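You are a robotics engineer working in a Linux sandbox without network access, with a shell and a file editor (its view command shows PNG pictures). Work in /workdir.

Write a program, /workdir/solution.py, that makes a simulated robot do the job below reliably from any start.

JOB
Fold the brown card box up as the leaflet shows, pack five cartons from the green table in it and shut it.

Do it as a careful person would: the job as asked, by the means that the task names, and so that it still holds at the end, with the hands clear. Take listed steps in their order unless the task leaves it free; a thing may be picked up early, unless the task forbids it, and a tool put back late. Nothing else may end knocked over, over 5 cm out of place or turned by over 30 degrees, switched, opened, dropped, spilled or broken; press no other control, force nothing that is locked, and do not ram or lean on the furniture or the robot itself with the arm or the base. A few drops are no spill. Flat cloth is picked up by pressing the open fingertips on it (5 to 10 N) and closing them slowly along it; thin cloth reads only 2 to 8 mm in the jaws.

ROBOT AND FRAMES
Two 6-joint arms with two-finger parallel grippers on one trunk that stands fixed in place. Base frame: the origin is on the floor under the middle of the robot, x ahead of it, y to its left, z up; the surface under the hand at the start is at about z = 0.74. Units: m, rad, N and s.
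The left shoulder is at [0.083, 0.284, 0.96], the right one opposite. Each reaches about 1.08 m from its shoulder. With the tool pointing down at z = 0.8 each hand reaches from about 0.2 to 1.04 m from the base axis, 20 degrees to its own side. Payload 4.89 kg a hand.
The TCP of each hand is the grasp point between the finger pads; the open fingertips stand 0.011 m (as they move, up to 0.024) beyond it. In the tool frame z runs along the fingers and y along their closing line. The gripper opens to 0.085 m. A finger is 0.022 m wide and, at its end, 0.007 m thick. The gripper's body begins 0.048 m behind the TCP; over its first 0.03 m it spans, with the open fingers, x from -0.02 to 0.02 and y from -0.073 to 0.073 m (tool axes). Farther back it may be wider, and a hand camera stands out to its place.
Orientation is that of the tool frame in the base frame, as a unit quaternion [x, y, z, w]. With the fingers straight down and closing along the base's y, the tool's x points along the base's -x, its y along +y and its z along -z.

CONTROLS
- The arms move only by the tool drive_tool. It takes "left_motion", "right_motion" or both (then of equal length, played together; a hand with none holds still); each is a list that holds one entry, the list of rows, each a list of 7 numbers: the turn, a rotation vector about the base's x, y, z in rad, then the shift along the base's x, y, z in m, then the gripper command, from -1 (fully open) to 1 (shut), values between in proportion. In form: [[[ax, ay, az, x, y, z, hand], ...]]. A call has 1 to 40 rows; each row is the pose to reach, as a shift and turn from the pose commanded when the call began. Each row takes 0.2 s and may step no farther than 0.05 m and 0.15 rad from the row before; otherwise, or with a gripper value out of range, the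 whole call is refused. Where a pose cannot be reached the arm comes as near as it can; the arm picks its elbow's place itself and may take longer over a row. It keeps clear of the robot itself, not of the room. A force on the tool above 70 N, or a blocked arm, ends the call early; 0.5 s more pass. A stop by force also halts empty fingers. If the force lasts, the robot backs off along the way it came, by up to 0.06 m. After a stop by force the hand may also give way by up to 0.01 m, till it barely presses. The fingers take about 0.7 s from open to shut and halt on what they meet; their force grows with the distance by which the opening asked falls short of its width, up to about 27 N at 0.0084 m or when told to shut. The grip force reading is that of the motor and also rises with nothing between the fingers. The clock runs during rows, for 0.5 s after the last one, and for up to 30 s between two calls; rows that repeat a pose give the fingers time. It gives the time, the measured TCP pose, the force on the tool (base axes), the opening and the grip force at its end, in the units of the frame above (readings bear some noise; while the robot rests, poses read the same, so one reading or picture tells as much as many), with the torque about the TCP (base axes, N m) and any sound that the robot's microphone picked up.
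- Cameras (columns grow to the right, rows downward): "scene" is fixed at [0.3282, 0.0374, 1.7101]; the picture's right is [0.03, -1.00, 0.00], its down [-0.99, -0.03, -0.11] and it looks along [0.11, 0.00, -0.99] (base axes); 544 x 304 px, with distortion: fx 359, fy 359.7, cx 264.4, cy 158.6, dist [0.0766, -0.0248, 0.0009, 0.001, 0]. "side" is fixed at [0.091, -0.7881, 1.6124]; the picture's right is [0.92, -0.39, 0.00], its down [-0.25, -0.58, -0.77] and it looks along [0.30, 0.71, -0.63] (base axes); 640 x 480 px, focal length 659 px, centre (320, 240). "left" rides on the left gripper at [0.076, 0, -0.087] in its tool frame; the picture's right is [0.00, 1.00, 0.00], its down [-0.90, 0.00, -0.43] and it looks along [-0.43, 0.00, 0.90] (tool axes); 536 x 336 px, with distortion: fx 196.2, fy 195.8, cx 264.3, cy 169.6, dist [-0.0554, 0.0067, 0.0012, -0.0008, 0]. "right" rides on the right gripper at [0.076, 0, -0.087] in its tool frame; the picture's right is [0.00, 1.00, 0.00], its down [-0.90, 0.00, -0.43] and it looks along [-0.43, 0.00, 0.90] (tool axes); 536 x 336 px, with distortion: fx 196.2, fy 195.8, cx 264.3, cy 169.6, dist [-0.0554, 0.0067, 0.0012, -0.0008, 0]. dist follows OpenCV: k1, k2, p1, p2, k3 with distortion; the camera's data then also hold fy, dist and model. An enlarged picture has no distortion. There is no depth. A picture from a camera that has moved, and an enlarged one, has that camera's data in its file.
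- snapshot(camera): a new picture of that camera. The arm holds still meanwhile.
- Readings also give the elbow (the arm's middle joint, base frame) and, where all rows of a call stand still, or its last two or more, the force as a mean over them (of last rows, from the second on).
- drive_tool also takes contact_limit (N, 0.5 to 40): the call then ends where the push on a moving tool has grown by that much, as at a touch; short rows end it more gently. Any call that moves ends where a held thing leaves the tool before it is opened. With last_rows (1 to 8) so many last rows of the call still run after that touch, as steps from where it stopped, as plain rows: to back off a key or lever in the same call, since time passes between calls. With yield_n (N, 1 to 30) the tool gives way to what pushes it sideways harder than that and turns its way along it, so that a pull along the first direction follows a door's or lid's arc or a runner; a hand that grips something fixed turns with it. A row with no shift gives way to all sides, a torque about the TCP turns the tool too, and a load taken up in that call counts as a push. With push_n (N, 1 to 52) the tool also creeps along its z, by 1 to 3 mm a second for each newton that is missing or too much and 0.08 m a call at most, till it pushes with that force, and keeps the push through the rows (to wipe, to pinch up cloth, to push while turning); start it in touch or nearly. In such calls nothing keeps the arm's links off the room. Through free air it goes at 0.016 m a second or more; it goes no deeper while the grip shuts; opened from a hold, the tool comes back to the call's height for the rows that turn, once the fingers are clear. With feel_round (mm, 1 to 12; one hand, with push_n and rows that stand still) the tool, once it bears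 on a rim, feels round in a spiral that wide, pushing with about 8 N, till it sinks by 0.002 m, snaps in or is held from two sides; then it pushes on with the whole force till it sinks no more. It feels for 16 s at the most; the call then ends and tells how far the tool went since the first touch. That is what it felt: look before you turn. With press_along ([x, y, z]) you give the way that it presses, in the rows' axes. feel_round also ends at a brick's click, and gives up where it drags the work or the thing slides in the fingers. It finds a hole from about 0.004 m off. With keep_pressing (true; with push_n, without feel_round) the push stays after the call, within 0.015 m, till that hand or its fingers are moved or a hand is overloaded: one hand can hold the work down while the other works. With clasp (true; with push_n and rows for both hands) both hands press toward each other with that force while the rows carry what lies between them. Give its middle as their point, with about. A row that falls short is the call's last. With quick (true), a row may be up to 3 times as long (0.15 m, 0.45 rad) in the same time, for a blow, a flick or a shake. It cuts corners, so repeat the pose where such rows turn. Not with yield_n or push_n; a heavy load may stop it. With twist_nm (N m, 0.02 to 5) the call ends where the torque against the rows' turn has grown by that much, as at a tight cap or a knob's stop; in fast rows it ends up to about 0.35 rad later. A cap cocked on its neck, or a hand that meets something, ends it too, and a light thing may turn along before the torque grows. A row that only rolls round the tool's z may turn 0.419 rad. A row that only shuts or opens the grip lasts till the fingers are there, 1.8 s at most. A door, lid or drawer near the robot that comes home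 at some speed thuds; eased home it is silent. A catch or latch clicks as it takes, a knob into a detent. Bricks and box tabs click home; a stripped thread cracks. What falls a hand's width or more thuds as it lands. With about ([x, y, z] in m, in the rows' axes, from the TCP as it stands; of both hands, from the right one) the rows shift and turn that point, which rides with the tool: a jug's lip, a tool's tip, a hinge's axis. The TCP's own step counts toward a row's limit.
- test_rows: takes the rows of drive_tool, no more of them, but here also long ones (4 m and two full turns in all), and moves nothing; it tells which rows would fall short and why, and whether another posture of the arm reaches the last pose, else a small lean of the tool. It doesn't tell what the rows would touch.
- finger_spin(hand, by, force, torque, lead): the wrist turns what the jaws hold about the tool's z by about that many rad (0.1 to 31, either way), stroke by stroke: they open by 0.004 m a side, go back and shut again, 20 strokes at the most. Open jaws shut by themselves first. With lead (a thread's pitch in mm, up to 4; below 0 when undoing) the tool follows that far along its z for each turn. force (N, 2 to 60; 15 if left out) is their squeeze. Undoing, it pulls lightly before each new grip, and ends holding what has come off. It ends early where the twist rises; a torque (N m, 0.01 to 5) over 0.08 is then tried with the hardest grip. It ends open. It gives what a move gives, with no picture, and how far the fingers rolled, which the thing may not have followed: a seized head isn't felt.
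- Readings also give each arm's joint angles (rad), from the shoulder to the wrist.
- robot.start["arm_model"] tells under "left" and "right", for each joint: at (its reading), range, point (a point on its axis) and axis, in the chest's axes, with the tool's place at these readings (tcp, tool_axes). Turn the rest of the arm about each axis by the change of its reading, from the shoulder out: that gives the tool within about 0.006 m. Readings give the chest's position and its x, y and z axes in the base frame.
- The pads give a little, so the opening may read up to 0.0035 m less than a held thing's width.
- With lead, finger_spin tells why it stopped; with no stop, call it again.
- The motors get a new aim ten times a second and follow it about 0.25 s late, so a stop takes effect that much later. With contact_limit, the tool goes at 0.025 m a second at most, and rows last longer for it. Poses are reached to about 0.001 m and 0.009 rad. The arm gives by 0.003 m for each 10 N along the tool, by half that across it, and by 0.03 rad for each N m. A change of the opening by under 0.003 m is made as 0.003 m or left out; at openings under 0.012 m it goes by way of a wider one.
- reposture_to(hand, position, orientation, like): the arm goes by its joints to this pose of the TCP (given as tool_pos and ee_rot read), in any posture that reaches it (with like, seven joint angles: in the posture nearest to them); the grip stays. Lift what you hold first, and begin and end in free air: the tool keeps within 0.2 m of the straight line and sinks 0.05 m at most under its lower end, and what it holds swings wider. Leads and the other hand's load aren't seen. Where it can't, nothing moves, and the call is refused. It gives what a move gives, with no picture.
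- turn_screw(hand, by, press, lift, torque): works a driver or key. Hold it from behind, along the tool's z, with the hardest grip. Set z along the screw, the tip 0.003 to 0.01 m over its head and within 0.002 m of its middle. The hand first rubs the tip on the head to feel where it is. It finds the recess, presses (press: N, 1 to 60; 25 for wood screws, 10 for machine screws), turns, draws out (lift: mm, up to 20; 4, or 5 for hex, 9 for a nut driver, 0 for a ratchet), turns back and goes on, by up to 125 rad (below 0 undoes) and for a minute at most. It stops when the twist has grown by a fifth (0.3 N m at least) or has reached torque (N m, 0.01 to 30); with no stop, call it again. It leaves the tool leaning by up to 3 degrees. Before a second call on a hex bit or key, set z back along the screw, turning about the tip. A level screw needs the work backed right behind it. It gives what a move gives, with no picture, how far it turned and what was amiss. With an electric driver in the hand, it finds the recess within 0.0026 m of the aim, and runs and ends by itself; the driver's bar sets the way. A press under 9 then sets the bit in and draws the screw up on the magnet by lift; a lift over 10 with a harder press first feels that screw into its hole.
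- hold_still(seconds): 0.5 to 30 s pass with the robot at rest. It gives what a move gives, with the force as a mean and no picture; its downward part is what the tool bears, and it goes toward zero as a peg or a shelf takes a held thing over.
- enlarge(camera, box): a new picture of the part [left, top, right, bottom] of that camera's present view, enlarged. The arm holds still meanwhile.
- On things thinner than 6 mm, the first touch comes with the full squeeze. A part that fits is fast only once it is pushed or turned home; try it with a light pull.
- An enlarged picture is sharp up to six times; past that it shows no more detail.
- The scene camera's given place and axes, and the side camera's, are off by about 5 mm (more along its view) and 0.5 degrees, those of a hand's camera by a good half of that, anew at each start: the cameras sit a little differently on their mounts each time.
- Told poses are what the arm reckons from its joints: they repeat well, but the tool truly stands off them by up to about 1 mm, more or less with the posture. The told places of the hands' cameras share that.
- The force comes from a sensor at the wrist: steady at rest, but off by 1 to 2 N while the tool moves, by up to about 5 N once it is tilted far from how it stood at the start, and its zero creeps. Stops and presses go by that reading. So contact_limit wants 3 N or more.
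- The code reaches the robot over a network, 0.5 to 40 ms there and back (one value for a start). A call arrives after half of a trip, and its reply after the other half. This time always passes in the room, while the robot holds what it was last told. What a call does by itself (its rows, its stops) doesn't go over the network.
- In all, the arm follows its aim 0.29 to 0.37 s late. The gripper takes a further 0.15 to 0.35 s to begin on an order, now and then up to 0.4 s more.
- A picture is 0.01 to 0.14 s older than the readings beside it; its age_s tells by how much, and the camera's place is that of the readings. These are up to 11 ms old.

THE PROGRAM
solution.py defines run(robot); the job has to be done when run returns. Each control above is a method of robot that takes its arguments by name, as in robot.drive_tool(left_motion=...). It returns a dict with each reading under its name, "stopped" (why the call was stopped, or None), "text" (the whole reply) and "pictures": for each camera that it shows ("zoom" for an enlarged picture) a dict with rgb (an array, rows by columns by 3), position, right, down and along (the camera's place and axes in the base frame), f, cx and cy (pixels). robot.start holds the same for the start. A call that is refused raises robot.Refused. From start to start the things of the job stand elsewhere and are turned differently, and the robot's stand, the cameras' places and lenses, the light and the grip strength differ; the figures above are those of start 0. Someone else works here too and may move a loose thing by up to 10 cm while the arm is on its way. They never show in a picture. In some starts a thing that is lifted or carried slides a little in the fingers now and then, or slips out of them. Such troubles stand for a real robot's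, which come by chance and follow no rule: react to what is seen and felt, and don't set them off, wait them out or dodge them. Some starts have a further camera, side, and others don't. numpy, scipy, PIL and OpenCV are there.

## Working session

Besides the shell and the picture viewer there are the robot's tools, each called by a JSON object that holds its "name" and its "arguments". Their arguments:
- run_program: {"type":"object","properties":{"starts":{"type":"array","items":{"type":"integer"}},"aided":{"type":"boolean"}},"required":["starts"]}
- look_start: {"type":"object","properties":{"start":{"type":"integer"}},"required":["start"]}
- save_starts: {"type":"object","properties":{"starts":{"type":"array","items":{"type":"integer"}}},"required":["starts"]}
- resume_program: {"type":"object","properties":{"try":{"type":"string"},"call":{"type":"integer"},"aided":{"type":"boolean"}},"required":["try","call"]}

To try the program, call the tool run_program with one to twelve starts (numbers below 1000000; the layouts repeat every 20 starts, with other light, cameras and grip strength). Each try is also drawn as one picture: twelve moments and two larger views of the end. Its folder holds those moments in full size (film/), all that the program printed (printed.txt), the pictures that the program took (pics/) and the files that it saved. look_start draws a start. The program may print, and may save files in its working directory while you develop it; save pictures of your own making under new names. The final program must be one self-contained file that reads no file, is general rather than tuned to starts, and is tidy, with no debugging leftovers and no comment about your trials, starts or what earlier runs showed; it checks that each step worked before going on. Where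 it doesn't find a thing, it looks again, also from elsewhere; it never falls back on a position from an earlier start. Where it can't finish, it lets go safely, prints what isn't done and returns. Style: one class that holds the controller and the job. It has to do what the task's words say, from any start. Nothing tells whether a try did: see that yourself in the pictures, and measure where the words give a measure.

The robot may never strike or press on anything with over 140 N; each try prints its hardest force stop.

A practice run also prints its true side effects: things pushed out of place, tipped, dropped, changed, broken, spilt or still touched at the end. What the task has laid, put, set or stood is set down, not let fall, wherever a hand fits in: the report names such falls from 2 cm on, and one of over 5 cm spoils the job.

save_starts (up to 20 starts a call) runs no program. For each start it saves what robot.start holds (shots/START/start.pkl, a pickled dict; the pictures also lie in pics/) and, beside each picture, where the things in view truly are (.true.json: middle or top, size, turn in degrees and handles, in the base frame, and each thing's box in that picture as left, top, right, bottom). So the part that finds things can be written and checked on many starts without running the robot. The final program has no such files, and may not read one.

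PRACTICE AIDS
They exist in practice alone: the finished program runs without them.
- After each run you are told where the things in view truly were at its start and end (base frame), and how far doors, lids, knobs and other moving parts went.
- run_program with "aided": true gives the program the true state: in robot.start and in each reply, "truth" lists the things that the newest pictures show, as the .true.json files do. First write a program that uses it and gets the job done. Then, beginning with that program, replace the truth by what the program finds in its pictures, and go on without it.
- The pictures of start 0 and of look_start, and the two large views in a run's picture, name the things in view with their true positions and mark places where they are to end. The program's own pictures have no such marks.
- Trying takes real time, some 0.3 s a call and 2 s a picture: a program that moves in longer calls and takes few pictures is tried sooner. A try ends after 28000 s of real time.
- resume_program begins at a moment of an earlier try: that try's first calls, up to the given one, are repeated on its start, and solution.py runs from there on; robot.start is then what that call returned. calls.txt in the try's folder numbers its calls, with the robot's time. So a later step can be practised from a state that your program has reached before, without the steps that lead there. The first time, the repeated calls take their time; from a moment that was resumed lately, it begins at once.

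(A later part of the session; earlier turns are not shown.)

View /workdir/wing060.png

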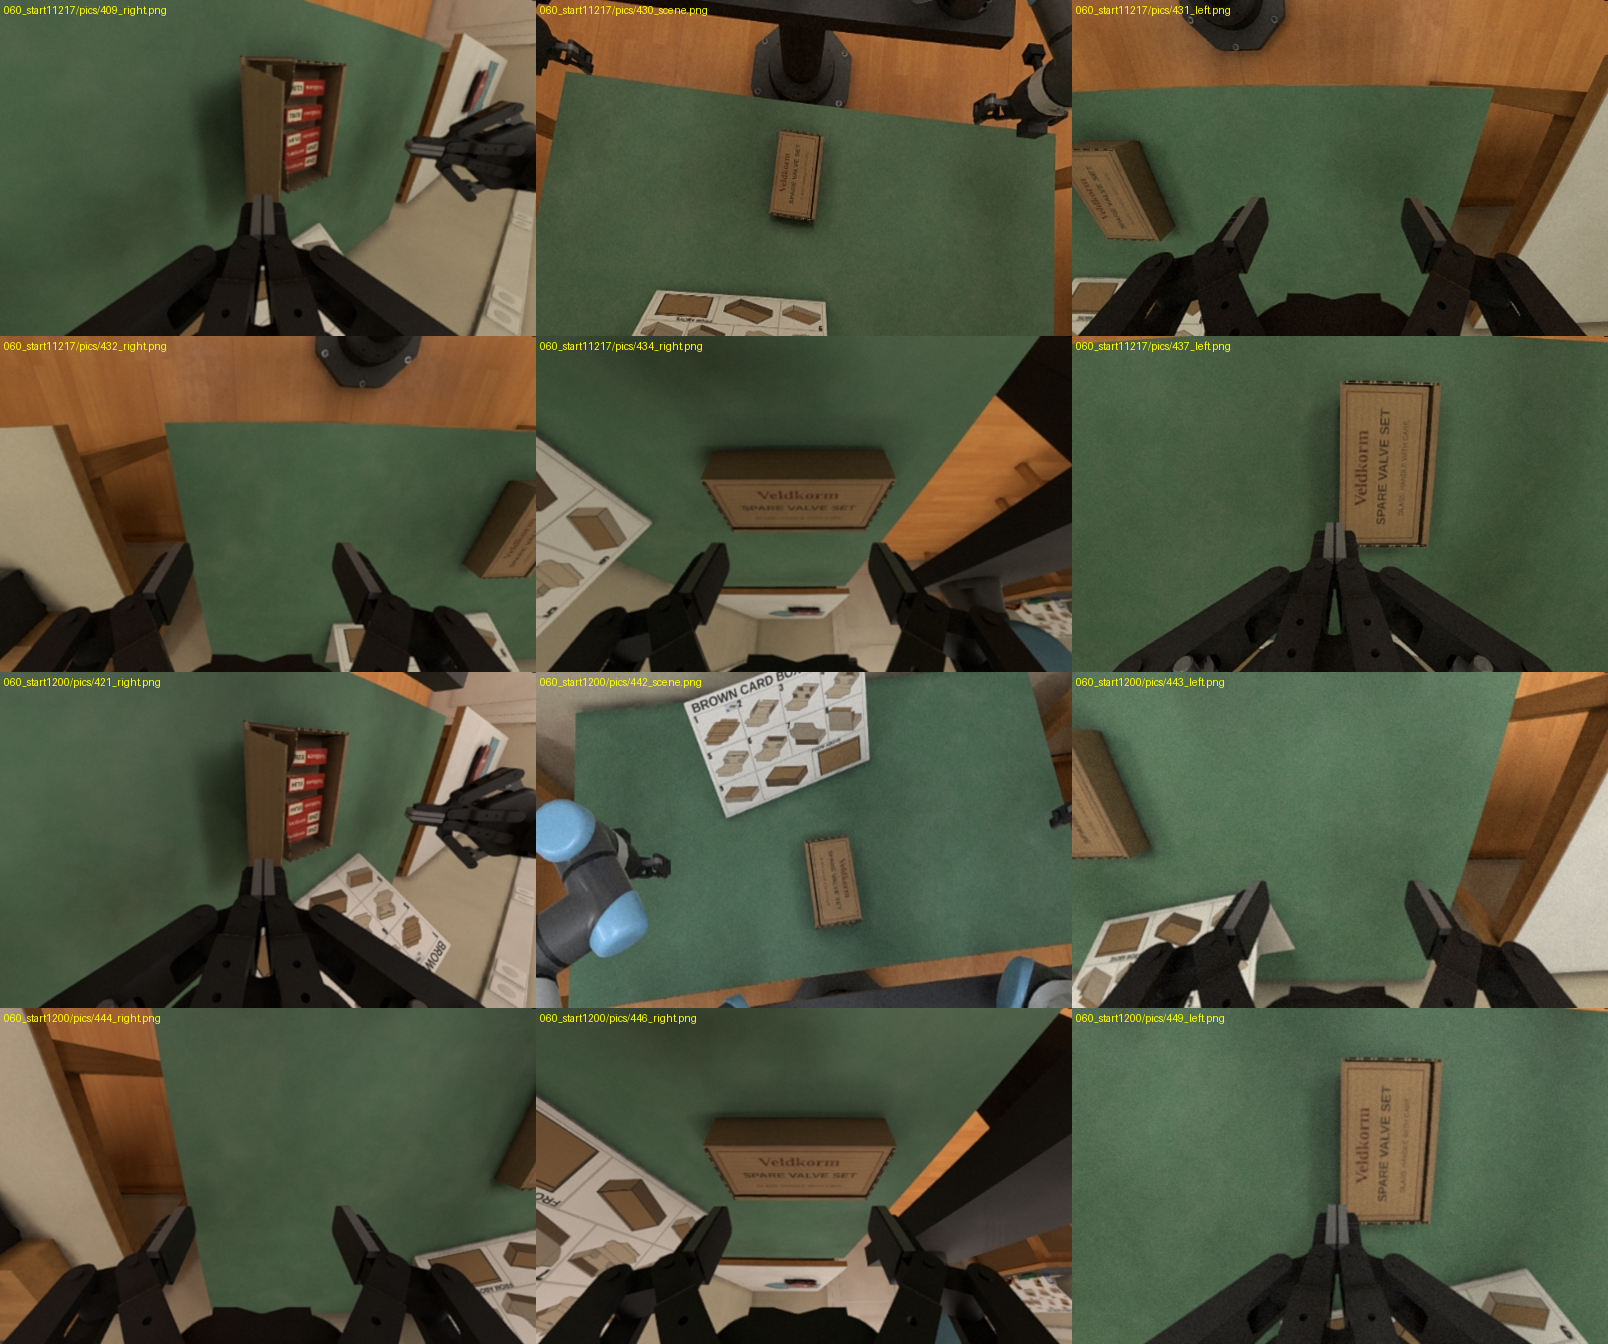

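```bash
cd /workdir && python3 -m py_compile solution.py && grep -nE "open\(|pickle|imwrite|imread|\.save\(|np\.load|truth|TODO|DEBUG|debug" solution.py; grep -nE "^(import|from|class|def) " solution.py; grep -n "print(" solution.py; awk 'length>120' solution.py | wc -l
```

```text
6:import contextlib
7:import itertools
8:import re
10:import cv2
11:import numpy as np
12:from scipy.optimize import least_squares
13:from scipy.spatial.distance import cdist
14:from scipy.spatial.transform import Rotation
28:def sind(angle):
32:def cosd(angle):
36:def wrap(angle, period=2 * np.pi):
40:def unit(vector):
44:def yawed(angle):
48:def other(hand):
52:def tip_reach(opening):
57:def blank_panels():
86:def prism(outline, height):
100:class Failed(Exception):
104:class BoxPacker:
1361:def run(robot):
1353:            print('The box is folded, packed and shut.')
1355:            print(f'Stopped: {failure}. Not done:', '; '.join(name for name, _ in steps))
0
```

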